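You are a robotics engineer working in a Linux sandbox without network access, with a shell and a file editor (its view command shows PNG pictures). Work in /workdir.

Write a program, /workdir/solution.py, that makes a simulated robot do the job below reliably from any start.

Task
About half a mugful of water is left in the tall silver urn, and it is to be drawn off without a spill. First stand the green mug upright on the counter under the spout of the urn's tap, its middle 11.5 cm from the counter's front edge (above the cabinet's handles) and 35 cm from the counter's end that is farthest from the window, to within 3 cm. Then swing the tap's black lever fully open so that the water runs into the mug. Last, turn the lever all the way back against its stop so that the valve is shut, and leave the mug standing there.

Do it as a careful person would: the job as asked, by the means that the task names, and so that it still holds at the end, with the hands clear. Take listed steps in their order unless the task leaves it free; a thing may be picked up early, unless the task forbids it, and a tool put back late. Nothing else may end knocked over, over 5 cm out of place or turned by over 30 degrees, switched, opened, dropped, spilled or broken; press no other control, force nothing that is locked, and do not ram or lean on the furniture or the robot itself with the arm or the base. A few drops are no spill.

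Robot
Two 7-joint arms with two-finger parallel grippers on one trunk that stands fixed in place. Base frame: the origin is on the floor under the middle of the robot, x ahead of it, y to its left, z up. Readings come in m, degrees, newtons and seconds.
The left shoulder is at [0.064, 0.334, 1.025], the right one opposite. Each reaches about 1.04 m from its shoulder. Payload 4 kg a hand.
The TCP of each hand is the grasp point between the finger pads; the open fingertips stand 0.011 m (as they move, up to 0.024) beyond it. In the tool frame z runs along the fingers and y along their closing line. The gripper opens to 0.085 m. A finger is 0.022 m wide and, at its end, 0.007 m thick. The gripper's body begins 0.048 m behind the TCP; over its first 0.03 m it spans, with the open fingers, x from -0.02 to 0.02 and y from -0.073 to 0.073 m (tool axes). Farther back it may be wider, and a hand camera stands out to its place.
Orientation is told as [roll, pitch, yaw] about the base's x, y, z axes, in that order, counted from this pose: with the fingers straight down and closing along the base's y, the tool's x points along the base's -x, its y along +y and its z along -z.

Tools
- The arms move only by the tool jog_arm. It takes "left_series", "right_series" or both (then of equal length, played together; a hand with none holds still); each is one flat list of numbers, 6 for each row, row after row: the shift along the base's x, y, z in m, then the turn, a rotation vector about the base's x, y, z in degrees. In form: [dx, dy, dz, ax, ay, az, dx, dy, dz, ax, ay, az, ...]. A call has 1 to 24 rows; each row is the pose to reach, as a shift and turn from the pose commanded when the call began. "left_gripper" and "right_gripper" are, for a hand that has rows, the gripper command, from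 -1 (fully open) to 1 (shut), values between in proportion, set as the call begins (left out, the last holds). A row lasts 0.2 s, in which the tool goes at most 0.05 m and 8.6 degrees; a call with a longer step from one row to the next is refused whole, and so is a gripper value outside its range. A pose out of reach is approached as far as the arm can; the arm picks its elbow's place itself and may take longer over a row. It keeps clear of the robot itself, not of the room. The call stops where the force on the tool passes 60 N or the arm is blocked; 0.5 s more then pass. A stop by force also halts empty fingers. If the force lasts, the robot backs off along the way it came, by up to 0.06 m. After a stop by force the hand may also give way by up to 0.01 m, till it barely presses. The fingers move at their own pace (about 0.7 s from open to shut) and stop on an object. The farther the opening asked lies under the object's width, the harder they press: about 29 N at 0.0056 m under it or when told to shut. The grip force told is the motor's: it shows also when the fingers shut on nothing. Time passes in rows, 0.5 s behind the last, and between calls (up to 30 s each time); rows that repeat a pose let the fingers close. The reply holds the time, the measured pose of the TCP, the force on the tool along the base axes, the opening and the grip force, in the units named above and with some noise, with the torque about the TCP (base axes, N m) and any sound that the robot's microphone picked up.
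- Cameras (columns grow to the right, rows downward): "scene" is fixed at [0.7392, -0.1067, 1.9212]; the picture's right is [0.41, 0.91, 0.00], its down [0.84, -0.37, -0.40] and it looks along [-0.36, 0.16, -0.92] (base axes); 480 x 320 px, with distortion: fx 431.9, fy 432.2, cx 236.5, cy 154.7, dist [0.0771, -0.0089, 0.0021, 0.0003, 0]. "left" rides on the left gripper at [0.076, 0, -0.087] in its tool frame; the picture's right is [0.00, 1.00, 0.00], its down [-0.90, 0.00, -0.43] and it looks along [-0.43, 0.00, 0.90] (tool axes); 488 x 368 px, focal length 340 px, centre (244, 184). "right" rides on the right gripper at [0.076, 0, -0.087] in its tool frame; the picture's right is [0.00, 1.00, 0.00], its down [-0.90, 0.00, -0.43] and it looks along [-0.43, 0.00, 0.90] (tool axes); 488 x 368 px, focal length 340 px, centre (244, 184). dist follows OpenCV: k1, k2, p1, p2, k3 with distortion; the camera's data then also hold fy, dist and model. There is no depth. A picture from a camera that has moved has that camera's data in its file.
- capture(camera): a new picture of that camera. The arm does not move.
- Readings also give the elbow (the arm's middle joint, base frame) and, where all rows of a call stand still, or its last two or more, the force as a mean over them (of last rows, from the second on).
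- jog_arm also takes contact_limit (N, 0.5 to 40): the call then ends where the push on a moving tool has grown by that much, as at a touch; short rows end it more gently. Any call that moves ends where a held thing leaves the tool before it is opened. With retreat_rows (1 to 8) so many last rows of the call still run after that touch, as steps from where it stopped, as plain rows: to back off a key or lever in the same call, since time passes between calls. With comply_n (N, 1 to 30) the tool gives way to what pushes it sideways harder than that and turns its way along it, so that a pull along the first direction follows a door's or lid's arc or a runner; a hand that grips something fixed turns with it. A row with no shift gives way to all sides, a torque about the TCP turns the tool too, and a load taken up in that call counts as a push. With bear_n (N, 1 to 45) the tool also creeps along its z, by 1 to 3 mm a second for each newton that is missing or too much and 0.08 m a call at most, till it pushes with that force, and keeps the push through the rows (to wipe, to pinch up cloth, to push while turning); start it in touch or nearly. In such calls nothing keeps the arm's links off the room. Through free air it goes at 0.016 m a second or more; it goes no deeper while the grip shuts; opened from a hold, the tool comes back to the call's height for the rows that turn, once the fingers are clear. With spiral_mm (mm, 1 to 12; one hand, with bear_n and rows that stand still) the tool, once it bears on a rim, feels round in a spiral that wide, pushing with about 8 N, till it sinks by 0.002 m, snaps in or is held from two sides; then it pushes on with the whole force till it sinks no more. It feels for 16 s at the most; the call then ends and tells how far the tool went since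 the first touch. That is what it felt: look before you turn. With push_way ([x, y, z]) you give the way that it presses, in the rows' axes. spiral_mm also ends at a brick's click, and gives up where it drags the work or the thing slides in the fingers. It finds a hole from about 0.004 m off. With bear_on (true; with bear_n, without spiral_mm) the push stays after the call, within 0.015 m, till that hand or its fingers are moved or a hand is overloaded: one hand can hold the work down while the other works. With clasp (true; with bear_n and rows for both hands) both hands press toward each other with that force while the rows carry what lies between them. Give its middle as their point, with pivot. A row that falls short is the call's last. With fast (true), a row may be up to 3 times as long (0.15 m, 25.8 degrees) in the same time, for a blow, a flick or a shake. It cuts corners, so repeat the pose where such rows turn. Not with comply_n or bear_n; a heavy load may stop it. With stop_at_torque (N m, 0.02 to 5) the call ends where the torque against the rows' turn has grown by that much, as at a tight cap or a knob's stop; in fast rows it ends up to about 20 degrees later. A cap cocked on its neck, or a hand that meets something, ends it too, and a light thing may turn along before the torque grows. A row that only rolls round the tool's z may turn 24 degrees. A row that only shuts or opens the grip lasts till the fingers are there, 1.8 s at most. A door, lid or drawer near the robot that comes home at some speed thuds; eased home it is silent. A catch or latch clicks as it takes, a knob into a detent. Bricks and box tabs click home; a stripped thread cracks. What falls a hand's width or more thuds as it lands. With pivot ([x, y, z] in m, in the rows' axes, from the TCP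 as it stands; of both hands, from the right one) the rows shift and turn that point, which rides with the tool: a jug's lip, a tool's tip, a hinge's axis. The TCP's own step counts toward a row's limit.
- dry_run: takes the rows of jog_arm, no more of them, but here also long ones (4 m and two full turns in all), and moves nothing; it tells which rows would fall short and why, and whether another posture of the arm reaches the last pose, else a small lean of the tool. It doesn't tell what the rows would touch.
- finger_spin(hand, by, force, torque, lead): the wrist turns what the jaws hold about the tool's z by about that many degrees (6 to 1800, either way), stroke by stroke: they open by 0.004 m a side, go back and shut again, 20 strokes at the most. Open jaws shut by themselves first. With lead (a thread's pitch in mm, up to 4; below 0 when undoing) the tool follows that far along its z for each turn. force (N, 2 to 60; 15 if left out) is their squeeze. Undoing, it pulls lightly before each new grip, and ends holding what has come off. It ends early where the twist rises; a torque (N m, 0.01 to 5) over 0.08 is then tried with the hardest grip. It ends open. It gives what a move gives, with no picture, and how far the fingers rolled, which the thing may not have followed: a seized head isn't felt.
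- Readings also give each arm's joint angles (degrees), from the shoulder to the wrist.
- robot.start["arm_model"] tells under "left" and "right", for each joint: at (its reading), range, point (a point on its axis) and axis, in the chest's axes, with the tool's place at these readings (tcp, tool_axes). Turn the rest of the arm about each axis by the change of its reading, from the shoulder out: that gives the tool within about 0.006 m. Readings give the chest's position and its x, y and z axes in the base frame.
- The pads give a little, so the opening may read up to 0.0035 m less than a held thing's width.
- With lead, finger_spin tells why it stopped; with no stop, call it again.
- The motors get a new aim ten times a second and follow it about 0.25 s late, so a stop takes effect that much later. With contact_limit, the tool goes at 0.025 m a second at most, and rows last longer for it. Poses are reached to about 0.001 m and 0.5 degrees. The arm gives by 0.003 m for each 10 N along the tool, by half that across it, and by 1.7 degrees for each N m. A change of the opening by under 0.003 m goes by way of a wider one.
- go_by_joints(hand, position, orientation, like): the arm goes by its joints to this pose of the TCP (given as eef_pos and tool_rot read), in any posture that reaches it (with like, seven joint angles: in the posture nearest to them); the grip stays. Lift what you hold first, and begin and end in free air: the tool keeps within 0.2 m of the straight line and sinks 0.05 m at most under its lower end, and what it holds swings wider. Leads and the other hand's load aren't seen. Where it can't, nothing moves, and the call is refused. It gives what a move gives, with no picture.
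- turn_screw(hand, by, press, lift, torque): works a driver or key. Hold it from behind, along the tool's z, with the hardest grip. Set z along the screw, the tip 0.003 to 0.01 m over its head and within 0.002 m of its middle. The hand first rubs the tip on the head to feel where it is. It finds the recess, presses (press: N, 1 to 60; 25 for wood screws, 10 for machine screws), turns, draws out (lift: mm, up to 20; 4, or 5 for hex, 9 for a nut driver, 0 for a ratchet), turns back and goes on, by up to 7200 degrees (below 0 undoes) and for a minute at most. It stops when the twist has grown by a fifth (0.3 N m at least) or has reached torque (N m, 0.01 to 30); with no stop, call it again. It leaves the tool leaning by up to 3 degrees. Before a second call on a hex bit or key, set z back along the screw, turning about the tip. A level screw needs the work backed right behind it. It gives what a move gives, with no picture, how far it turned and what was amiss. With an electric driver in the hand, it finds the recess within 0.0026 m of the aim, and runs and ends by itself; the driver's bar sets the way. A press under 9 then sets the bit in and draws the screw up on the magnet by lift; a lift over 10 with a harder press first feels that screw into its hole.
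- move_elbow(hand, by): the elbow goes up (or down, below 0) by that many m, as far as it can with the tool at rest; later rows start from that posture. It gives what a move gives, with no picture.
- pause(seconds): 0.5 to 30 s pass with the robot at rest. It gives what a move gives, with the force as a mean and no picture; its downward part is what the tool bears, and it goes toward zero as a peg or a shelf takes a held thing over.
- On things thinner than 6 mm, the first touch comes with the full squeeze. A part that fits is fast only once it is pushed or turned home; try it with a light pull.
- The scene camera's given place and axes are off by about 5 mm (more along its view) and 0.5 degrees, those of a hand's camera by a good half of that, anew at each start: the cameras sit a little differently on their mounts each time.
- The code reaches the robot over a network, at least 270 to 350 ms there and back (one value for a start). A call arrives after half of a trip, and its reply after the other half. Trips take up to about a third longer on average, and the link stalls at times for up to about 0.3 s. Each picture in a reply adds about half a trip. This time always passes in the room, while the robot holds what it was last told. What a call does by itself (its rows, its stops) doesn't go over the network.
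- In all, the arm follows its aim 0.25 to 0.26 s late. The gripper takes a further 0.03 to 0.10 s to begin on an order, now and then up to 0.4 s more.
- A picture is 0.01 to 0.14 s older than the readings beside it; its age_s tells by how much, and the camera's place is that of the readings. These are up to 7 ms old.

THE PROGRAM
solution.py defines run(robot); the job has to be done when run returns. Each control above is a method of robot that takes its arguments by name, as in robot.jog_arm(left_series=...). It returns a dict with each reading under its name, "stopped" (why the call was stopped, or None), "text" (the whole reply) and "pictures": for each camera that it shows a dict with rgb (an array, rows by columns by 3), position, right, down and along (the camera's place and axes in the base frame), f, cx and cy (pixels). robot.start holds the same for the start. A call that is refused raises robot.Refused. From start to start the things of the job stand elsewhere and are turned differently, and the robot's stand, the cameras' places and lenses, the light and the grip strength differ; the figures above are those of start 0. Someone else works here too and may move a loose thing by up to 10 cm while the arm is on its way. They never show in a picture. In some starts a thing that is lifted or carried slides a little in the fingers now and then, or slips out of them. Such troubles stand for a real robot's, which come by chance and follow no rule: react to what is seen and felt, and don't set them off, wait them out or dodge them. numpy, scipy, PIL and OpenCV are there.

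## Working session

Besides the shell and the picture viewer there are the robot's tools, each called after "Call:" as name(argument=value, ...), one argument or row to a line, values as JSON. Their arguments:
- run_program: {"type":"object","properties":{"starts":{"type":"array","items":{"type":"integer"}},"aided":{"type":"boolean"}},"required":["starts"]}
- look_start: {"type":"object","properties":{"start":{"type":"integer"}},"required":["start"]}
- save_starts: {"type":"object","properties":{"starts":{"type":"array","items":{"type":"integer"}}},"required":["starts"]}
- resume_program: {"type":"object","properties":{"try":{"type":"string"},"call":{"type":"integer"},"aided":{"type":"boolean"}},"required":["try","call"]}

Start 0 reads:
clock: 0.0
left_eef_pos: [0.3743, 0.0371, 1.2331]
left_tool_rot: [0.0, 0.0, 0.0]
left_force: [-0.6, 0.2, 0.8]
left_torque: [-0.02, 0.01, -0.01]
left_finger_gap: 0.0853
left_gripper_force: 0.0
left_joint angles: [42.5, 19.4, -0.6, 48.1, 0.2, 112.6, 137.1]
left_elbow: [0.1662, 0.2412, 1.4219]
right_eef_pos: [0.3171, -0.2027, 1.233]
right_tool_rot: [0.0, 0.0, 0.0]
right_force: [0.4, -0.4, 0.3]
right_torque: [0.0, 0.01, -0.02]
right_finger_gap: 0.0854
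right_gripper_force: 0.0
right_joint angles: [50.9, -2.5, 23.3, 74.3, 1.0, 108.0, 152.6]
right_elbow: [0.0535, -0.3461, 1.4469]
chest position: [-0.0001, 0.0, 1.0248]
chest axes: [[1.0, 0.0, 0.0], [0.0, 1.0, 0.0], [0.0, 0.0, 1.0]]
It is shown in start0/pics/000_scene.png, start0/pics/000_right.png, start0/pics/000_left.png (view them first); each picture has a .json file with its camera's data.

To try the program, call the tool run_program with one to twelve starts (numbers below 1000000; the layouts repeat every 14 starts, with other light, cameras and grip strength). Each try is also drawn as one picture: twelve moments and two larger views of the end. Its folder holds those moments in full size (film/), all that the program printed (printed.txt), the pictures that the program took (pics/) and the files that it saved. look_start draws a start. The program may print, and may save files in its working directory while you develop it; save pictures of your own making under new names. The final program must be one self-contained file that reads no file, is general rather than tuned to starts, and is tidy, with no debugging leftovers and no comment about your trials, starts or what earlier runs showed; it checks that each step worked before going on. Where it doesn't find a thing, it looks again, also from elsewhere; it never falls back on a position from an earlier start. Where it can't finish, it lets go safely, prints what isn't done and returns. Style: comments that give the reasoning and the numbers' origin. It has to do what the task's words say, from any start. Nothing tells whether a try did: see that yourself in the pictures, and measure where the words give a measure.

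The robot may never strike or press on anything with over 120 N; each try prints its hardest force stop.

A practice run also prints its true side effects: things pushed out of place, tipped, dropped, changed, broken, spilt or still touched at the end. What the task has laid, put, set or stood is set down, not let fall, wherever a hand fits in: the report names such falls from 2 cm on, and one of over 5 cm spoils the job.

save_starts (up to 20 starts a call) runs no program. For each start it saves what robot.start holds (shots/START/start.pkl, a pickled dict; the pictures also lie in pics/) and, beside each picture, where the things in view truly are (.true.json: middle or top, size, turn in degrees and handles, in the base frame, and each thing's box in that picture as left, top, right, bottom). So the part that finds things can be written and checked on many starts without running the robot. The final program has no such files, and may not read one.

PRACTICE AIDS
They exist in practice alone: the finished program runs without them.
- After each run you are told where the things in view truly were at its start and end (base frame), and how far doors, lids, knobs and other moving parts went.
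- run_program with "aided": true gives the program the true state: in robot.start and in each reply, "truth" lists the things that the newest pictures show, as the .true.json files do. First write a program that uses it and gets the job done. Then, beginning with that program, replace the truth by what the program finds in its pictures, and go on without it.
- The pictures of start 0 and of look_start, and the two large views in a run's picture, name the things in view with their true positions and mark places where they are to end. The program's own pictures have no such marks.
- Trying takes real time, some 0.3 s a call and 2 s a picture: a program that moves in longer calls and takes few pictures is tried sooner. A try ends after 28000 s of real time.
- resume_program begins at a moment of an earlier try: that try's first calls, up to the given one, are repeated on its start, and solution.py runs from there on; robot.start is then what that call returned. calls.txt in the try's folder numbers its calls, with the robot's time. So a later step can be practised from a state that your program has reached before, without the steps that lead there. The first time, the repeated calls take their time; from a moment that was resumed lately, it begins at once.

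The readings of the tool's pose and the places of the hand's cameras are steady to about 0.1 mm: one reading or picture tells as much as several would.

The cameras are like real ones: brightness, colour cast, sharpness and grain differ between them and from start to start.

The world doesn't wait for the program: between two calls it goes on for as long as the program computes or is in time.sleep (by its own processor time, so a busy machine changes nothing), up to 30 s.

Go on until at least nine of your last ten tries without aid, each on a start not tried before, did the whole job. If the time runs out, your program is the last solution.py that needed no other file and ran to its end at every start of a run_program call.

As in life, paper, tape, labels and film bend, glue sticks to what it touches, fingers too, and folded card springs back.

```bash
cd /workdir; ls -laR . | head -50; cat start0/pics/*.json; nproc; free -g
```

```text
.:
total 16
drwxr-xr-x  4 agent agent 4096 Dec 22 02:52 .
drwxr-xr-x 22 root  root  4096 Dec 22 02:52 ..
drwxr-xr-x  2 agent agent 4096 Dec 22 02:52 pics
drwxr-xr-x  3 agent agent 4096 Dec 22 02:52 start0

./pics:
total 8
drwxr-xr-x 2 agent agent 4096 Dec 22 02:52 .
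drwxr-xr-x 4 agent agent 4096 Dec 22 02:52 ..

./start0:
total 12
drwxr-xr-x 3 agent agent 4096 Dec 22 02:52 .
drwxr-xr-x 4 agent agent 4096 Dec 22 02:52 ..
drwxr-xr-x 2 agent agent 4096 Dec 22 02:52 pics

./start0/pics:
total 684
drwxr-xr-x 2 agent agent   4096 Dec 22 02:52 .
drwxr-xr-x 3 agent agent   4096 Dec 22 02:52 ..
-rw-r--r-- 1 agent agent    194 Jan  1  1970 000_left.json
-rw-r--r-- 1 agent agent 209237 Jan  1  1970 000_left.png
-rw-r--r-- 1 agent agent    193 Jan  1  1970 000_right.json
-rw-r--r-- 1 agent agent 253230 Jan  1  1970 000_right.png
-rw-r--r-- 1 agent agent    275 Jan  1  1970 000_scene.json
-rw-r--r-- 1 agent agent 211466 Jan  1  1970 000_scene.png
{"position": [0.2982, 0.0374, 1.3197], "right": [-0.0004, 1.0, 0.0013], "down": [0.9023, -0.0002, 0.431], "along": [0.431, 0.0014, -0.9023], "f": 340.1, "cx": 244.0, "cy": 184.0, "age_s": 0.039}{"position": [0.2414, -0.2036, 1.3183], "right": [0.0002, 1.0, 0.0015], "down": [0.9024, -0.0007, 0.431], "along": [0.431, 0.0012, -0.9024], "f": 340.1, "cx": 244.0, "cy": 184.0, "age_s": 0.04}{"position": [0.7392, -0.1067, 1.9212], "right": [0.407, 0.9134, 0.0], "down": [0.8381, -0.3735, -0.3976], "along": [-0.3632, 0.1618, -0.9175], "f": 431.9, "cx": 236.5, "cy": 154.7, "fy": 432.2, "dist": [0.0771, -0.0089, 0.0021, 0.0003, 0], "model": "radial", "age_s": 0.093}2
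               total        used        free      shared  buff/cache   available
Mem:               3           0           3           0           0           3
Swap:              0           0           0
```

View /workdir/start0/pics/000_scene.png

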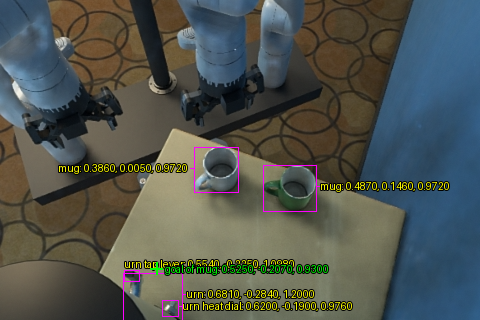

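View /workdir/start0/pics/000_right.png

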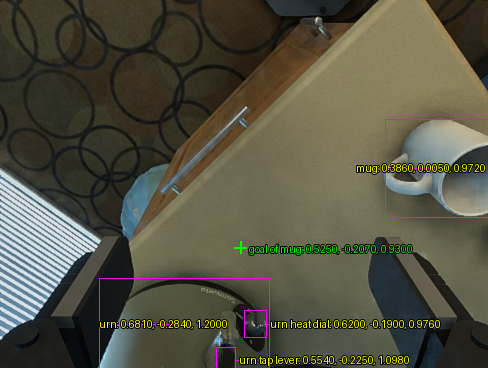

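View /workdir/start0/pics/000_left.png

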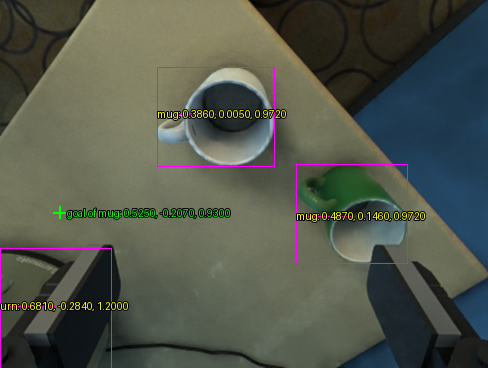

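Call:
save_starts(
  starts=[0,1,2,3,4,5,6,7,8,9,10,11,12,13],
)

```text
shots/0: start.pkl, pics/000_scene.true.json, pics/000_right.true.json, pics/000_left.true.json
shots/1: start.pkl, pics/000_scene.true.json, pics/000_right.true.json, pics/000_left.true.json
shots/2: start.pkl, pics/000_scene.true.json, pics/000_right.true.json, pics/000_left.true.json
shots/3: start.pkl, pics/000_scene.true.json, pics/000_right.true.json, pics/000_left.true.json
shots/4: start.pkl, pics/000_scene.true.json, pics/000_right.true.json, pics/000_left.true.json
shots/5: start.pkl, pics/000_scene.true.json, pics/000_right.true.json, pics/000_left.true.json
shots/6: start.pkl, pics/000_scene.true.json, pics/000_right.true.json, pics/000_left.true.json
shots/7: start.pkl, pics/000_scene.true.json, pics/000_right.true.json, pics/000_left.true.json
shots/8: start.pkl, pics/000_scene.true.json, pics/000_right.true.json, pics/000_left.true.json
shots/9: start.pkl, pics/000_scene.true.json, pics/000_right.true.json, pics/000_left.true.json
shots/10: start.pkl, pics/000_scene.true.json, pics/000_right.true.json, pics/000_left.true.json
shots/11: start.pkl, pics/000_scene.true.json, pics/000_right.true.json, pics/000_left.true.json
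shots/12: start.pkl, pics/000_scene.true.json, pics/000_right.true.json, pics/000_left.true.json
shots/13: start.pkl, pics/000_scene.true.json, pics/000_right.true.json, pics/000_left.true.json
```

```bash
cd /workdir; ls shots/0/pics; cat shots/0/pics/*.true.json; python3 -c "
import pickle,pprint
d=pickle.load(open('shots/0/start.pkl','rb'))
for k,v in d.items():
    if k=='pictures':
        for c,p in v.items(): print(c,{a:(b.shape if a=='rgb' else b) for a,b in p.items()})
    else: print(k); pprint.pprint(v,width=200)
"; python3 -c "import cv2,scipy,numpy,sys; print(cv2.__version__,scipy.__version__,numpy.__version__,sys.version)"; pip list 2>/dev/null
```

```text
000_left.json
000_left.png
000_left.true.json
000_right.json
000_right.png
000_right.true.json
000_scene.json
000_scene.png
000_scene.true.json
{"time_s": 0.0, "things": [{"name": "mug", "centre": [0.487, 0.146, 0.972], "size": [0.116, 0.078, 0.095], "yaw": -115.0, "tilt": 0, "foot_top_z": [0.925, 1.02], "handles": [[0.464, 0.097, 0.98]], "box": [296, 164, 407, 263]}, {"name": "tea counter", "top": [0.53, 0.035, 0.925], "size": [0.52, 0.32], "yaw": -135.0}, {"name": "urn tap lever", "centre": [0.554, -0.225, 1.098], "handles": [[0.554, -0.225, 1.111]], "moves": "turns", "axis": [-0.42, -0.91, 0.0], "pivot": [0.554, -0.225, 1.073], "now": 0.0, "shut_open": [0.0, 60.0]}, {"name": "mug", "centre": [0.386, 0.005, 0.972], "size": [0.116, 0.078, 0.095], "yaw": -75.0, "tilt": 0, "foot_top_z": [0.925, 1.02], "handles": [[0.4, -0.046, 0.98]], "box": [157, 67, 274, 166]}, {"name": "urn heat dial", "centre": [0.62, -0.19, 0.976], "handles": [[0.621, -0.192, 0.976]], "moves": "turns", "axis": [-0.62, 0.78, 0.0], "pivot": [0.626, -0.198, 0.976], "now": 180.0, "shut_open": [180.0, 0.0]}, {"name": "urn", "centre": [0.681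, -0.284, 1.2], "size": [0.331, 0.299, 0.551], "yaw": -115.0, "tilt": 0, "foot_top_z": [0.925, 1.476], "handles": [[0.639, -0.435, 1.421], [0.769, -0.156, 1.421]], "box": [0, 248, 111, 368]}]}{"time_s": 0.0, "things": [{"name": "mug", "centre": [0.487, 0.146, 0.972], "size": [0.116, 0.078, 0.095], "yaw": -115.0, "tilt": 0, "foot_top_z": [0.925, 1.02], "handles": [[0.464, 0.097, 0.98]]}, {"name": "tea counter", "top": [0.53, 0.035, 0.925], "size": [0.52, 0.32], "yaw": -135.0}, {"name": "urn tap lever", "centre": [0.554, -0.225, 1.098], "handles": [[0.554, -0.225, 1.111]], "moves": "turns", "axis": [-0.42, -0.91, 0.0], "pivot": [0.554, -0.225, 1.073], "now": 0.0, "shut_open": [0.0, 60.0], "box": [216, 347, 235, 368]}, {"name": "mug", "centre": [0.386, 0.005, 0.972], "size": [0.116, 0.078, 0.095], "yaw": -75.0, "tilt": 0, "foot_top_z": [0.925, 1.02], "handles": [[0.4, -0.046, 0.98]], "box": [385, 119, 488, 217]}, {"name": "urn heat dial", "centre": [0.62, -0.19, 0.976], "handles": [[0.621, -0.192, 0.976]], "moves": "turns", "axis": [-0.62, 0.78, 0.0], "pivot": [0.626, -0.198, 0.976], "now": 180.0, "shut_open": [180.0, 0.0], "box": [244, 310, 266, 337]}, {"name": "urn", "centre": [0.681, -0.284, 1.2], "size": [0.331, 0.299, 0.551], "yaw": -115.0, "tilt": 0, "foot_top_z": [0.925, 1.476], "handles": [[0.639, -0.435, 1.421], [0.769, -0.156, 1.421]], "box": [99, 278, 269, 368]}]}{"time_s": 0.0, "things": [{"name": "mug", "centre": [0.487, 0.146, 0.972], "size": [0.116, 0.078, 0.095], "yaw": -115.0, "tilt": 0, "foot_top_z": [0.925, 1.02], "handles": [[0.464, 0.097, 0.98]], "box": [263, 165, 316, 211]}, {"name": "tea counter", "top": [0.53, 0.035, 0.925], "size": [0.52, 0.32], "yaw": -135.0}, {"name": "urn tap lever", "centre": [0.554, -0.225, 1.098], "handles": [[0.554, -0.225, 1.111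]], "moves": "turns", "axis": [-0.42, -0.91, 0.0], "pivot": [0.554, -0.225, 1.073], "now": 0.0, "shut_open": [0.0, 60.0], "box": [124, 270, 139, 281]}, {"name": "mug", "centre": [0.386, 0.005, 0.972], "size": [0.116, 0.078, 0.095], "yaw": -75.0, "tilt": 0, "foot_top_z": [0.925, 1.02], "handles": [[0.4, -0.046, 0.98]], "box": [194, 147, 238, 192]}, {"name": "urn heat dial", "centre": [0.62, -0.19, 0.976], "handles": [[0.621, -0.192, 0.976]], "moves": "turns", "axis": [-0.62, 0.78, 0.0], "pivot": [0.626, -0.198, 0.976], "now": 180.0, "shut_open": [180.0, 0.0], "box": [162, 300, 178, 316]}, {"name": "urn", "centre": [0.681, -0.284, 1.2], "size": [0.331, 0.299, 0.551], "yaw": -115.0, "tilt": 0, "foot_top_z": [0.925, 1.476], "handles": [[0.639, -0.435, 1.421], [0.769, -0.156, 1.421]], "box": [123, 273, 182, 321]}]}stopped
None
text
('clock: 0.0\n'
 'left_eef_pos: [0.3743, 0.0371, 1.2331]\n'
 'left_tool_rot: [0.0, 0.0, 0.0]\n'
 'left_force: [-0.6, 0.2, 0.8]\n'
 'left_torque: [-0.02, 0.01, -0.01]\n'
 'left_finger_gap: 0.0853\n'
 'left_gripper_force: 0.0\n'
 'left_joint angles: [42.5, 19.4, -0.6, 48.1, 0.2, 112.6, 137.1]\n'
 'left_elbow: [0.1662, 0.2412, 1.4219]\n'
 'right_eef_pos: [0.3171, -0.2027, 1.233]\n'
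 'right_tool_rot: [0.0, 0.0, 0.0]\n'
 'right_force: [0.4, -0.4, 0.3]\n'
 'right_torque: [0.0, 0.01, -0.02]\n'
 'right_finger_gap: 0.0854\n'
 'right_gripper_force: 0.0\n'
 'right_joint angles: [50.9, -2.5, 23.3, 74.3, 1.0, 108.0, 152.6]\n'
 'right_elbow: [0.0535, -0.3461, 1.4469]\n'
 'chest position: [-0.0001, 0.0, 1.0248]\n'
 'chest axes: [[1.0, 0.0, 0.0], [0.0, 1.0, 0.0], [0.0, 0.0, 1.0]]')
clock
0.0
left_eef_pos
[0.3743, 0.0371, 1.2331]
left_tool_rot
[0.0, 0.0, 0.0]
left_force
[-0.6, 0.2, 0.8]
left_torque
[-0.02, 0.01, -0.01]
left_finger_gap
0.0853
left_gripper_force
0.0
left_joint angles
[42.5, 19.4, -0.6, 48.1, 0.2, 112.6, 137.1]
left_elbow
[0.1662, 0.2412, 1.4219]
right_eef_pos
[0.3171, -0.2027, 1.233]
right_tool_rot
[0.0, 0.0, 0.0]
right_force
[0.4, -0.4, 0.3]
right_torque
[0.0, 0.01, -0.02]
right_finger_gap
0.0854
right_gripper_force
0.0
right_joint angles
[50.9, -2.5, 23.3, 74.3, 1.0, 108.0, 152.6]
right_elbow
[0.0535, -0.3461, 1.4469]
chest position
[-0.0001, 0.0, 1.0248]
chest axes
[[1.0, 0.0, 0.0], [0.0, 1.0, 0.0], [0.0, 0.0, 1.0]]
scene {'position': array([ 0.7392, -0.1067,  1.9212]), 'right': array([0.407 , 0.9134, 0.    ]), 'down': array([ 0.8381, -0.3735, -0.3976]), 'along': array([-0.3632,  0.1618, -0.9175]), 'f': 431.9, 'cx': 236.5, 'cy': 154.7, 'fy': 432.2, 'dist': array([ 0.0771, -0.0089,  0.0021,  0.0003,  0.    ]), 'model': 'radial', 'age_s': 0.093, 'rgb': (320, 480, 3)}
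right {'position': array([ 0.2414, -0.2036,  1.3183]), 'right': array([2.0e-04, 1.0e+00, 1.5e-03]), 'down': array([ 9.024e-01, -7.000e-04,  4.310e-01]), 'along': array([ 0.431 ,  0.0012, -0.9024]), 'f': 340.1, 'cx': 244.0, 'cy': 184.0, 'age_s': 0.04, 'rgb': (368, 488, 3)}
left {'position': array([0.2982, 0.0374, 1.3197]), 'right': array([-4.0e-04,  1.0e+00,  1.3e-03]), 'down': array([ 9.023e-01, -2.000e-04,  4.310e-01]), 'along': array([ 0.431 ,  0.0014, -0.9023]), 'f': 340.1, 'cx': 244.0, 'cy': 184.0, 'age_s': 0.039, 'rgb': (368, 488, 3)}
arm_model
{'left': {'at': [42.49, 19.35, -0.56, 48.06, 0.19, 112.57, 137.06],
          'axis': [[0.0, 0.0, -1.0], [0.6755, 0.7374, 0.0], [0.2443, -0.2238, 0.9435], [0.6822, 0.7312, -0.0032], [0.6759, -0.629, 0.3841], [0.6812, 0.7321, -0.0001], [0.0001, -0.0002, -1.0]],
          'point': [[0.06, 0.33, -0.1284], [0.0636, 0.334, 0.0], [0.1193, 0.2916, 0.1985], [0.1664, 0.2398, 0.397], [0.3029, 0.1041, 0.4771], [0.3744, 0.0373, 0.5178], [0.3743, 0.0371, 0.3503]],
          'range': [[-175.0, 175.0], [-126.0, 126.0], [-175.0, 175.0], [2.0, 145.0], [-175.0, 175.0], [-117.0, 117.0], [-175.0, 175.0]],
          'slides': [False, False, False, False, False, False, False],
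          'tcp': [0.3743, 0.0371, 0.2083],
          'tool_axes': [[-1.0, 0.0001, -0.0001], [0.0001, 1.0, -0.0002], [0.0001, -0.0002, -1.0]]},
 'right': {'at': [50.9, -2.5, 23.25, 74.32, 1.05, 107.96, 152.64],
           'axis': [[0.0, 0.0, 1.0], [-0.776, 0.6307, 0.0], [0.0275, 0.0339, -0.999], [-0.4642, 0.8855, 0.0172], [-0.8449, -0.4369, -0.3086], [-0.4593, 0.8883, -0.0002], [-0.0003, 0.0, 1.0]],
           'point': [[0.06, -0.33, -0.1284],
                     [0.0642, -0.3334, 0.0],
                     [0.0633, -0.3445, 0.2102],
                     [0.0546, -0.346, 0.4205],
                     [0.2277, -0.2493, 0.4849],
                     [0.3171, -0.2029, 0.5176],
                     [0.3171, -0.2027, 0.3501]],
           'range': [[-175.0, 175.0], [-126.0, 126.0], [-175.0, 175.0], [2.0, 145.0], [-175.0, 175.0], [-117.0, 117.0], [-175.0, 175.0]],
           'slides': [False, False, False, False, False, False, False],
           'tcp': [0.3171, -0.2027, 0.2081],
           'tool_axes': [[-1.0, 0.0004, -0.0003], [0.0004, 1.0, 0.0], [0.0003, 0.0, -1.0]]}}
4.12.0 1.16.1 2.3.5 3.13.15 (main, Aug  5 2026, 12:25:43) [GCC 15.3.0]
```

```bash
cd /workdir; mkdir -p v; cat > mont.py <<'E'
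import pickle,cv2,numpy as np,json
for g in range(4):
    rows=[]
    for s in range(g*4,min(14,g*4+4)):
        d=pickle.load(open(f'shots/{s}/start.pkl','rb'))
        ims=[]
        for c in ['scene','right','left']:
            im=np.zeros((368,488,3),np.uint8); r=d['pictures'][c]['rgb']; im[:r.shape[0],:r.shape[1]]=r
            cv2.putText(im,f'{s} {c}',(5,15),0,0.5,(255,255,0),1)
            ims.append(im)
        rows.append(np.hstack(ims))
    cv2.imwrite(f'v/m{g}.png',np.vstack(rows)[:,:,::-1])
for s in range(14):
    d=pickle.load(open(f'shots/{s}/start.pkl','rb'))
    print('==',s,d['left_eef_pos'],d['right_eef_pos'],d['left_tool_rot'],d['right_tool_rot'],d['chest position'],d['pictures']['scene']['position'],d['pictures']['scene']['along'])
    t=json.load(open(f'shots/{s}/pics/000_scene.true.json'))
    for th in t['things']:
        print('  ',{k:v for k,v in th.items() if k not in('box','moves','tilt')})
E
python3 mont.py
```

```text
== 0 [0.3743, 0.0371, 1.2331] [0.3171, -0.2027, 1.233] [0.0, 0.0, 0.0] [0.0, 0.0, 0.0] [-0.0001, 0.0, 1.0248] [ 0.7392 -0.1067  1.9212] [-0.3632  0.1618 -0.9175]
   {'name': 'mug', 'centre': [0.487, 0.146, 0.972], 'size': [0.116, 0.078, 0.095], 'yaw': -115.0, 'foot_top_z': [0.925, 1.02], 'handles': [[0.464, 0.097, 0.98]]}
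   {'name': 'tea counter', 'top': [0.53, 0.035, 0.925], 'size': [0.52, 0.32], 'yaw': -135.0}
   {'name': 'urn tap lever', 'centre': [0.554, -0.225, 1.098], 'handles': [[0.554, -0.225, 1.111]], 'axis': [-0.42, -0.91, 0.0], 'pivot': [0.554, -0.225, 1.073], 'now': 0.0, 'shut_open': [0.0, 60.0]}
   {'name': 'mug', 'centre': [0.386, 0.005, 0.972], 'size': [0.116, 0.078, 0.095], 'yaw': -75.0, 'foot_top_z': [0.925, 1.02], 'handles': [[0.4, -0.046, 0.98]]}
   {'name': 'urn heat dial', 'centre': [0.62, -0.19, 0.976], 'handles': [[0.621, -0.192, 0.976]], 'axis': [-0.62, 0.78, 0.0], 'pivot': [0.626, -0.198, 0.976], 'now': 180.0, 'shut_open': [180.0, 0.0]}
   {'name': 'urn', 'centre': [0.681, -0.284, 1.2], 'size': [0.331, 0.299, 0.551], 'yaw': -115.0, 'foot_top_z': [0.925, 1.476], 'handles': [[0.639, -0.435, 1.421], [0.769, -0.156, 1.421]]}
== 1 [0.3655, 0.0887, 1.2329] [0.3036, -0.2223, 1.2328] [0.0, 0.0, 0.0] [0.0, 0.0, 0.0] [0.0001, -0.0, 1.0247] [ 0.7165 -0.0295  1.9775] [-0.316   0.0872 -0.9447]
   {'name': 'mug', 'centre': [0.555, 0.182, 0.972], 'size': [0.116, 0.078, 0.095], 'yaw': -115.0, 'foot_top_z': [0.925, 1.02], 'handles': [[0.533, 0.133, 0.98]]}
   {'name': 'tea counter', 'top': [0.53, 0.106, 0.925], 'size': [0.52, 0.32], 'yaw': -135.0}
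   {'name': 'urn tap lever', 'centre': [0.554, -0.154, 1.098], 'handles': [[0.554, -0.154, 1.111]], 'axis': [-0.42, -0.91, 0.0], 'pivot': [0.554, -0.154, 1.073], 'now': 0.0, 'shut_open': [0.0, 60.0]}
   {'name': 'mug', 'centre': [0.384, 0.074, 0.972], 'size': [0.116, 0.078, 0.095], 'yaw': -75.0, 'foot_top_z': [0.925, 1.02], 'handles': [[0.398, 0.022, 0.98]]}
   {'name': 'urn heat dial', 'centre': [0.62, -0.119, 0.976], 'handles': [[0.621, -0.121, 0.976]], 'axis': [-0.62, 0.78, 0.0], 'pivot': [0.627, -0.128, 0.976], 'now': 180.0, 'shut_open': [180.0, 0.0]}
   {'name': 'urn', 'centre': [0.681, -0.214, 1.2], 'size': [0.331, 0.299, 0.551], 'yaw': -115.0, 'foot_top_z': [0.925, 1.476], 'handles': [[0.639, -0.364, 1.421], [0.769, -0.085, 1.421]]}
== 2 [0.3622, 0.1016, 1.233] [0.289, -0.2408, 1.2332] [0.0, 0.0, 0.0] [0.0, 0.0, 0.0] [0.0003, -0.0001, 1.0247] [ 0.4401 -0.2807  1.9466] [ 0.0519  0.3115 -0.9488]
   {'name': 'mug', 'centre': [0.478, 0.134, 0.972], 'size': [0.116, 0.078, 0.095], 'yaw': -115.0, 'foot_top_z': [0.925, 1.02], 'handles': [[0.456, 0.086, 0.98]]}
   {'name': 'tea counter', 'top': [0.566, 0.071, 0.925], 'size': [0.52, 0.32], 'yaw': -135.0}
   {'name': 'urn tap lever', 'centre': [0.589, -0.19, 1.098], 'handles': [[0.589, -0.19, 1.111]], 'axis': [-0.42, -0.91, 0.0], 'pivot': [0.589, -0.19, 1.073], 'now': 0.0, 'shut_open': [0.0, 60.0]}
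   {'name': 'mug', 'centre': [0.338, -0.043, 0.972], 'size': [0.116, 0.078, 0.095], 'yaw': -75.0, 'foot_top_z': [0.925, 1.02], 'handles': [[0.352, -0.095, 0.98]]}
== 3 [0.3712, 0.0611, 1.2331] [0.3198, -0.1978, 1.2331] [0.0, 0.0, 0.0] [0.0, 0.0, 0.0] [0.0001, -0.0, 1.0248] [0.6028 0.302  1.9644] [-0.1613 -0.2512 -0.9544]
   {'name': 'mug', 'centre': [0.475, 0.137, 0.972], 'size': [0.116, 0.078, 0.095], 'yaw': -115.0, 'foot_top_z': [0.925, 1.02], 'handles': [[0.453, 0.089, 0.98]]}
   {'name': 'tea counter', 'top': [0.53, 0.106, 0.925], 'size': [0.52, 0.32], 'yaw': -135.0}
   {'name': 'urn tap lever', 'centre': [0.554, -0.154, 1.098], 'handles': [[0.554, -0.154, 1.111]], 'axis': [-0.42, -0.91, 0.0], 'pivot': [0.554, -0.154, 1.073], 'now': 0.0, 'shut_open': [0.0, 60.0]}
   {'name': 'mug', 'centre': [0.401, 0.009, 0.972], 'size': [0.116, 0.078, 0.095], 'yaw': -75.0, 'foot_top_z': [0.925, 1.02], 'handles': [[0.415, -0.043, 0.98]]}
   {'name': 'urn heat dial', 'centre': [0.62, -0.119, 0.976], 'handles': [[0.621, -0.121, 0.976]], 'axis': [-0.62, 0.78, 0.0], 'pivot': [0.626, -0.128, 0.976], 'now': 180.0, 'shut_open': [180.0, 0.0]}
   {'name': 'urn', 'centre': [0.681, -0.214, 1.2], 'size': [0.331, 0.299, 0.551], 'yaw': -115.0, 'foot_top_z': [0.925, 1.476], 'handles': [[0.639, -0.364, 1.421], [0.769, -0.085, 1.421]]}
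== 4 [0.3737, 0.0424, 1.2332] [0.3109, -0.2119, 1.2326] [0.0, 0.0, 0.0] [0.0, 0.0, 0.0] [-0.0001, 0.0002, 1.0247] [ 0.7552 -0.0455  1.9627] [-0.3252  0.0683 -0.9432]
   {'name': 'mug', 'centre': [0.536, 0.118, 0.972], 'size': [0.116, 0.078, 0.095], 'yaw': -115.0, 'foot_top_z': [0.925, 1.02], 'handles': [[0.514, 0.069, 0.98]]}
   {'name': 'tea counter', 'top': [0.601, 0.035, 0.925], 'size': [0.52, 0.32], 'yaw': -135.0}
   {'name': 'urn tap lever', 'centre': [0.624, -0.225, 1.098], 'handles': [[0.624, -0.225, 1.111]], 'axis': [-0.42, -0.91, 0.0], 'pivot': [0.624, -0.225, 1.073], 'now': 0.0, 'shut_open': [0.0, 60.0]}
   {'name': 'mug', 'centre': [0.458, -0.048, 0.972], 'size': [0.116, 0.078, 0.095], 'yaw': -75.0, 'foot_top_z': [0.925, 1.02], 'handles': [[0.472, -0.099, 0.98]]}
== 5 [0.3616, 0.1047, 1.2332] [0.3331, -0.1748, 1.2331] [0.0, -0.1, 0.0] [0.0, 0.0, 0.0] [-0.0002, -0.0, 1.0247] [0.4593 0.1914 1.9848] [-0.0337 -0.1343 -0.9904]
   {'name': 'mug', 'centre': [0.475, 0.194, 0.972], 'size': [0.116, 0.078, 0.095], 'yaw': -115.0, 'foot_top_z': [0.925, 1.02], 'handles': [[0.453, 0.145, 0.98]]}
   {'name': 'tea counter', 'top': [0.53, 0.106, 0.925], 'size': [0.52, 0.32], 'yaw': -135.0}
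   {'name': 'urn tap lever', 'centre': [0.554, -0.154, 1.098], 'handles': [[0.554, -0.154, 1.111]], 'axis': [-0.42, -0.91, 0.0], 'pivot': [0.554, -0.154, 1.073], 'now': 0.0, 'shut_open': [0.0, 60.0]}
   {'name': 'mug', 'centre': [0.385, 0.025, 0.972], 'size': [0.116, 0.078, 0.095], 'yaw': -75.0, 'foot_top_z': [0.925, 1.02], 'handles': [[0.399, -0.027, 0.98]]}
   {'name': 'urn heat dial', 'centre': [0.62, -0.119, 0.976], 'handles': [[0.621, -0.121, 0.976]], 'axis': [-0.62, 0.78, 0.0], 'pivot': [0.626, -0.128, 0.976], 'now': 180.0, 'shut_open': [180.0, 0.0]}
   {'name': 'urn', 'centre': [0.681, -0.214, 1.2], 'size': [0.331, 0.299, 0.551], 'yaw': -115.0, 'foot_top_z': [0.925, 1.476], 'handles': [[0.639, -0.364, 1.421], [0.769, -0.085, 1.421]]}
   {'name': 'urn lid', 'centre': [0.704, -0.225, 1.492], 'size': [0.256, 0.256, 0.057], 'yaw': -115.0, 'foot_top_z': [1.463, 1.521], 'handles': [[0.704, -0.225, 1.513]]}
== 6 [0.3449, 0.5325, 1.233] [0.3171, -0.2023, 1.2331] [0.0, 0.0, 0.0] [0.0, 0.0, 0.0] [0.0, 0.0, 1.0248] [ 0.697  -0.0206  1.9581] [-0.3047  0.1253 -0.9442]
   {'name': 'mug', 'centre': [0.634, 0.138, 0.972], 'size': [0.116, 0.078, 0.095], 'yaw': -115.0, 'foot_top_z': [0.925, 1.02], 'handles': [[0.612, 0.089, 0.98]]}
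   {'name': 'tea counter', 'top': [0.601, 0.106, 0.925], 'size': [0.52, 0.32], 'yaw': -135.0}
   {'name': 'urn tap lever', 'centre': [0.624, -0.154, 1.098], 'handles': [[0.624, -0.154, 1.111]], 'axis': [-0.42, -0.91, 0.0], 'pivot': [0.624, -0.154, 1.073], 'now': 0.0, 'shut_open': [0.0, 60.0]}
   {'name': 'mug', 'centre': [0.475, 0.006, 0.972], 'size': [0.116, 0.078, 0.095], 'yaw': -75.0, 'foot_top_z': [0.925, 1.02], 'handles': [[0.489, -0.046, 0.98]]}
== 7 [0.3669, 0.0844, 1.2329] [0.3169, -0.2032, 1.2329] [0.0, 0.0, 0.0] [0.0, 0.0, 0.0] [0.0, 0.0001, 1.0246] [0.654  0.1102 1.9926] [-0.1666 -0.1367 -0.9765]
   {'name': 'mug', 'centre': [0.576, 0.137, 0.972], 'size': [0.116, 0.078, 0.095], 'yaw': -115.0, 'foot_top_z': [0.925, 1.02], 'handles': [[0.554, 0.088, 0.98]]}
   {'name': 'tea counter', 'top': [0.566, 0.071, 0.925], 'size': [0.52, 0.32], 'yaw': -135.0}
   {'name': 'urn tap lever', 'centre': [0.589, -0.19, 1.098], 'handles': [[0.589, -0.19, 1.111]], 'axis': [-0.42, -0.91, 0.0], 'pivot': [0.589, -0.19, 1.073], 'now': 0.0, 'shut_open': [0.0, 60.0]}
   {'name': 'mug', 'centre': [0.447, -0.037, 0.972], 'size': [0.116, 0.078, 0.095], 'yaw': -75.0, 'foot_top_z': [0.925, 1.02], 'handles': [[0.461, -0.089, 0.98]]}
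   {'name': 'urn heat dial', 'centre': [0.655, -0.155, 0.976], 'handles': [[0.656, -0.156, 0.976]], 'axis': [-0.62, 0.78, 0.0], 'pivot': [0.662, -0.163, 0.976], 'now': 180.0, 'shut_open': [180.0, 0.0]}
== 8 [0.3713, 0.0614, 1.2329] [0.3394, -0.162, 1.2331] [0.0, 0.0, 0.0] [0.0, 0.0, 0.0] [0.0002, 0.0, 1.0248] [0.6857 0.2345 1.964 ] [-0.2274 -0.2229 -0.9479]
   {'name': 'mug', 'centre': [0.564, 0.176, 0.972], 'size': [0.116, 0.078, 0.095], 'yaw': -115.0, 'foot_top_z': [0.925, 1.02], 'handles': [[0.541, 0.128, 0.98]]}
   {'name': 'tea counter', 'top': [0.53, 0.106, 0.925], 'size': [0.52, 0.32], 'yaw': -135.0}
   {'name': 'urn tap lever', 'centre': [0.554, -0.154, 1.098], 'handles': [[0.554, -0.154, 1.111]], 'axis': [-0.42, -0.91, 0.0], 'pivot': [0.554, -0.154, 1.073], 'now': 0.0, 'shut_open': [0.0, 60.0]}
   {'name': 'mug', 'centre': [0.389, 0.079, 0.972], 'size': [0.116, 0.078, 0.095], 'yaw': -75.0, 'foot_top_z': [0.925, 1.02], 'handles': [[0.403, 0.027, 0.98]]}
   {'name': 'urn heat dial', 'centre': [0.62, -0.119, 0.976], 'handles': [[0.621, -0.121, 0.976]], 'axis': [-0.62, 0.78, 0.0], 'pivot': [0.626, -0.128, 0.976], 'now': 180.0, 'shut_open': [180.0, 0.0]}
   {'name': 'urn', 'centre': [0.681, -0.214, 1.2], 'size': [0.331, 0.299, 0.551], 'yaw': -115.0, 'foot_top_z': [0.925, 1.476], 'handles': [[0.639, -0.364, 1.421], [0.769, -0.085, 1.421]]}
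   {'name': 'urn lid', 'centre': [0.704, -0.225, 1.492], 'size': [0.256, 0.256, 0.057], 'yaw': -115.0, 'foot_top_z': [1.463, 1.521], 'handles': [[0.704, -0.225, 1.513]]}
== 9 [0.3734, 0.0457, 1.2329] [0.2962, -0.232, 1.233] [0.0, 0.0, 0.0] [0.0, 0.0, 0.0] [0.0002, 0.0001, 1.0248] [ 0.6406 -0.0054  2.0036] [-0.2069  0.0352 -0.9777]
   {'name': 'mug', 'centre': [0.571, 0.159, 0.972], 'size': [0.116, 0.078, 0.095], 'yaw': -115.0, 'foot_top_z': [0.925, 1.02], 'handles': [[0.548, 0.111, 0.98]]}
   {'name': 'tea counter', 'top': [0.566, 0.071, 0.925], 'size': [0.52, 0.32], 'yaw': -135.0}
   {'name': 'urn tap lever', 'centre': [0.589, -0.19, 1.098], 'handles': [[0.589, -0.19, 1.111]], 'axis': [-0.42, -0.91, 0.0], 'pivot': [0.589, -0.19, 1.073], 'now': 0.0, 'shut_open': [0.0, 60.0]}
   {'name': 'mug', 'centre': [0.457, -0.047, 0.972], 'size': [0.116, 0.078, 0.095], 'yaw': -75.0, 'foot_top_z': [0.925, 1.02], 'handles': [[0.471, -0.099, 0.98]]}
   {'name': 'urn heat dial', 'centre': [0.655, -0.155, 0.976], 'handles': [[0.656, -0.156, 0.976]], 'axis': [-0.62, 0.78, 0.0], 'pivot': [0.662, -0.163, 0.976], 'now': 180.0, 'shut_open': [180.0, 0.0]}
== 10 [0.369, 0.073, 1.233] [0.3174, -0.2022, 1.2328] [0.0, 0.0, 0.0] [0.0, 0.0, 0.0] [0.0001, 0.0001, 1.0249] [0.5878 0.2187 1.9902] [-0.1045 -0.1957 -0.9751]
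   {'name': 'mug', 'centre': [0.593, 0.107, 0.972], 'size': [0.116, 0.078, 0.095], 'yaw': -115.0, 'foot_top_z': [0.925, 1.02], 'handles': [[0.571, 0.058, 0.98]]}
   {'name': 'tea counter', 'top': [0.53, 0.106, 0.925], 'size': [0.52, 0.32], 'yaw': -135.0}
   {'name': 'urn tap lever', 'centre': [0.554, -0.154, 1.098], 'handles': [[0.554, -0.154, 1.111]], 'axis': [-0.42, -0.91, 0.0], 'pivot': [0.554, -0.154, 1.073], 'now': 0.0, 'shut_open': [0.0, 60.0]}
   {'name': 'mug', 'centre': [0.415, -0.005, 0.972], 'size': [0.116, 0.078, 0.095], 'yaw': -75.0, 'foot_top_z': [0.925, 1.02], 'handles': [[0.429, -0.057, 0.98]]}
   {'name': 'urn heat dial', 'centre': [0.62, -0.119, 0.976], 'handles': [[0.621, -0.121, 0.976]], 'axis': [-0.62, 0.78, 0.0], 'pivot': [0.626, -0.128, 0.976], 'now': 180.0, 'shut_open': [180.0, 0.0]}
   {'name': 'urn', 'centre': [0.681, -0.214, 1.2], 'size': [0.331, 0.299, 0.551], 'yaw': -115.0, 'foot_top_z': [0.925, 1.476], 'handles': [[0.639, -0.364, 1.421], [0.769, -0.085, 1.421]]}
== 11 [0.3698, 0.0691, 1.233] [0.3005, -0.2266, 1.2552] [0.0, 0.0, 0.0] [0.0, 0.0, 0.0] [0.0, 0.0001, 1.0248] [0.6456 0.2477 1.9733] [-0.1737 -0.2393 -0.9553]
   {'name': 'mug', 'centre': [0.476, 0.09, 0.972], 'size': [0.116, 0.078, 0.095], 'yaw': -115.0, 'foot_top_z': [0.925, 1.02], 'handles': [[0.453, 0.041, 0.98]]}
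   {'name': 'tea counter', 'top': [0.566, 0.071, 0.925], 'size': [0.52, 0.32], 'yaw': -135.0}
   {'name': 'urn tap lever', 'centre': [0.589, -0.19, 1.098], 'handles': [[0.589, -0.19, 1.111]], 'axis': [-0.42, -0.91, 0.0], 'pivot': [0.589, -0.19, 1.073], 'now': 0.0, 'shut_open': [0.0, 60.0]}
   {'name': 'mug', 'centre': [0.348, -0.033, 0.972], 'size': [0.116, 0.078, 0.095], 'yaw': -75.0, 'foot_top_z': [0.925, 1.02], 'handles': [[0.361, -0.085, 0.98]]}
   {'name': 'urn heat dial', 'centre': [0.655, -0.155, 0.976], 'handles': [[0.656, -0.156, 0.976]], 'axis': [-0.62, 0.78, 0.0], 'pivot': [0.662, -0.163, 0.976], 'now': 180.0, 'shut_open': [180.0, 0.0]}
== 12 [0.3681, 0.077, 1.233] [0.3305, -0.1798, 1.2329] [0.0, 0.0, 0.0] [0.0, 0.0, 0.0] [0.0, -0.0, 1.0248] [0.6661 0.0232 1.9951] [-0.2047  0.0517 -0.9775]
   {'name': 'mug', 'centre': [0.59, 0.231, 0.972], 'size': [0.116, 0.078, 0.095], 'yaw': -115.0, 'foot_top_z': [0.925, 1.02], 'handles': [[0.567, 0.182, 0.98]]}
   {'name': 'tea counter', 'top': [0.601, 0.106, 0.925], 'size': [0.52, 0.32], 'yaw': -135.0}
   {'name': 'urn tap lever', 'centre': [0.624, -0.154, 1.098], 'handles': [[0.624, -0.154, 1.111]], 'axis': [-0.42, -0.91, 0.0], 'pivot': [0.624, -0.154, 1.073], 'now': 0.0, 'shut_open': [0.0, 60.0]}
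   {'name': 'mug', 'centre': [0.393, 0.012, 0.972], 'size': [0.116, 0.078, 0.095], 'yaw': -75.0, 'foot_top_z': [0.925, 1.02], 'handles': [[0.407, -0.04, 0.98]]}
   {'name': 'urn heat dial', 'centre': [0.691, -0.119, 0.976], 'handles': [[0.692, -0.121, 0.976]], 'axis': [-0.62, 0.78, 0.0], 'pivot': [0.697, -0.128, 0.976], 'now': 180.0, 'shut_open': [180.0, 0.0]}
== 13 [0.3654, 0.0894, 1.233] [0.3047, -0.2208, 1.2331] [0.0, 0.0, 0.0] [0.0, 0.0, 0.0] [0.0001, -0.0001, 1.0249] [0.7915 0.1227 1.9523] [-0.3284 -0.1457 -0.9332]
   {'name': 'mug', 'centre': [0.538, 0.151, 0.972], 'size': [0.116, 0.078, 0.095], 'yaw': -115.0, 'foot_top_z': [0.925, 1.02], 'handles': [[0.516, 0.102, 0.98]]}
   {'name': 'tea counter', 'top': [0.566, 0.071, 0.925], 'size': [0.52, 0.32], 'yaw': -135.0}
   {'name': 'urn tap lever', 'centre': [0.589, -0.19, 1.098], 'handles': [[0.589, -0.19, 1.111]], 'axis': [-0.42, -0.91, 0.0], 'pivot': [0.589, -0.19, 1.073], 'now': 0.0, 'shut_open': [0.0, 60.0]}
   {'name': 'mug', 'centre': [0.432, -0.021, 0.972], 'size': [0.116, 0.078, 0.095], 'yaw': -75.0, 'foot_top_z': [0.925, 1.02], 'handles': [[0.446, -0.073, 0.98]]}
   {'name': 'urn heat dial', 'centre': [0.655, -0.155, 0.976], 'handles': [[0.656, -0.156, 0.976]], 'axis': [-0.62, 0.78, 0.0], 'pivot': [0.662, -0.163, 0.976], 'now': 180.0, 'shut_open': [180.0, 0.0]}
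```

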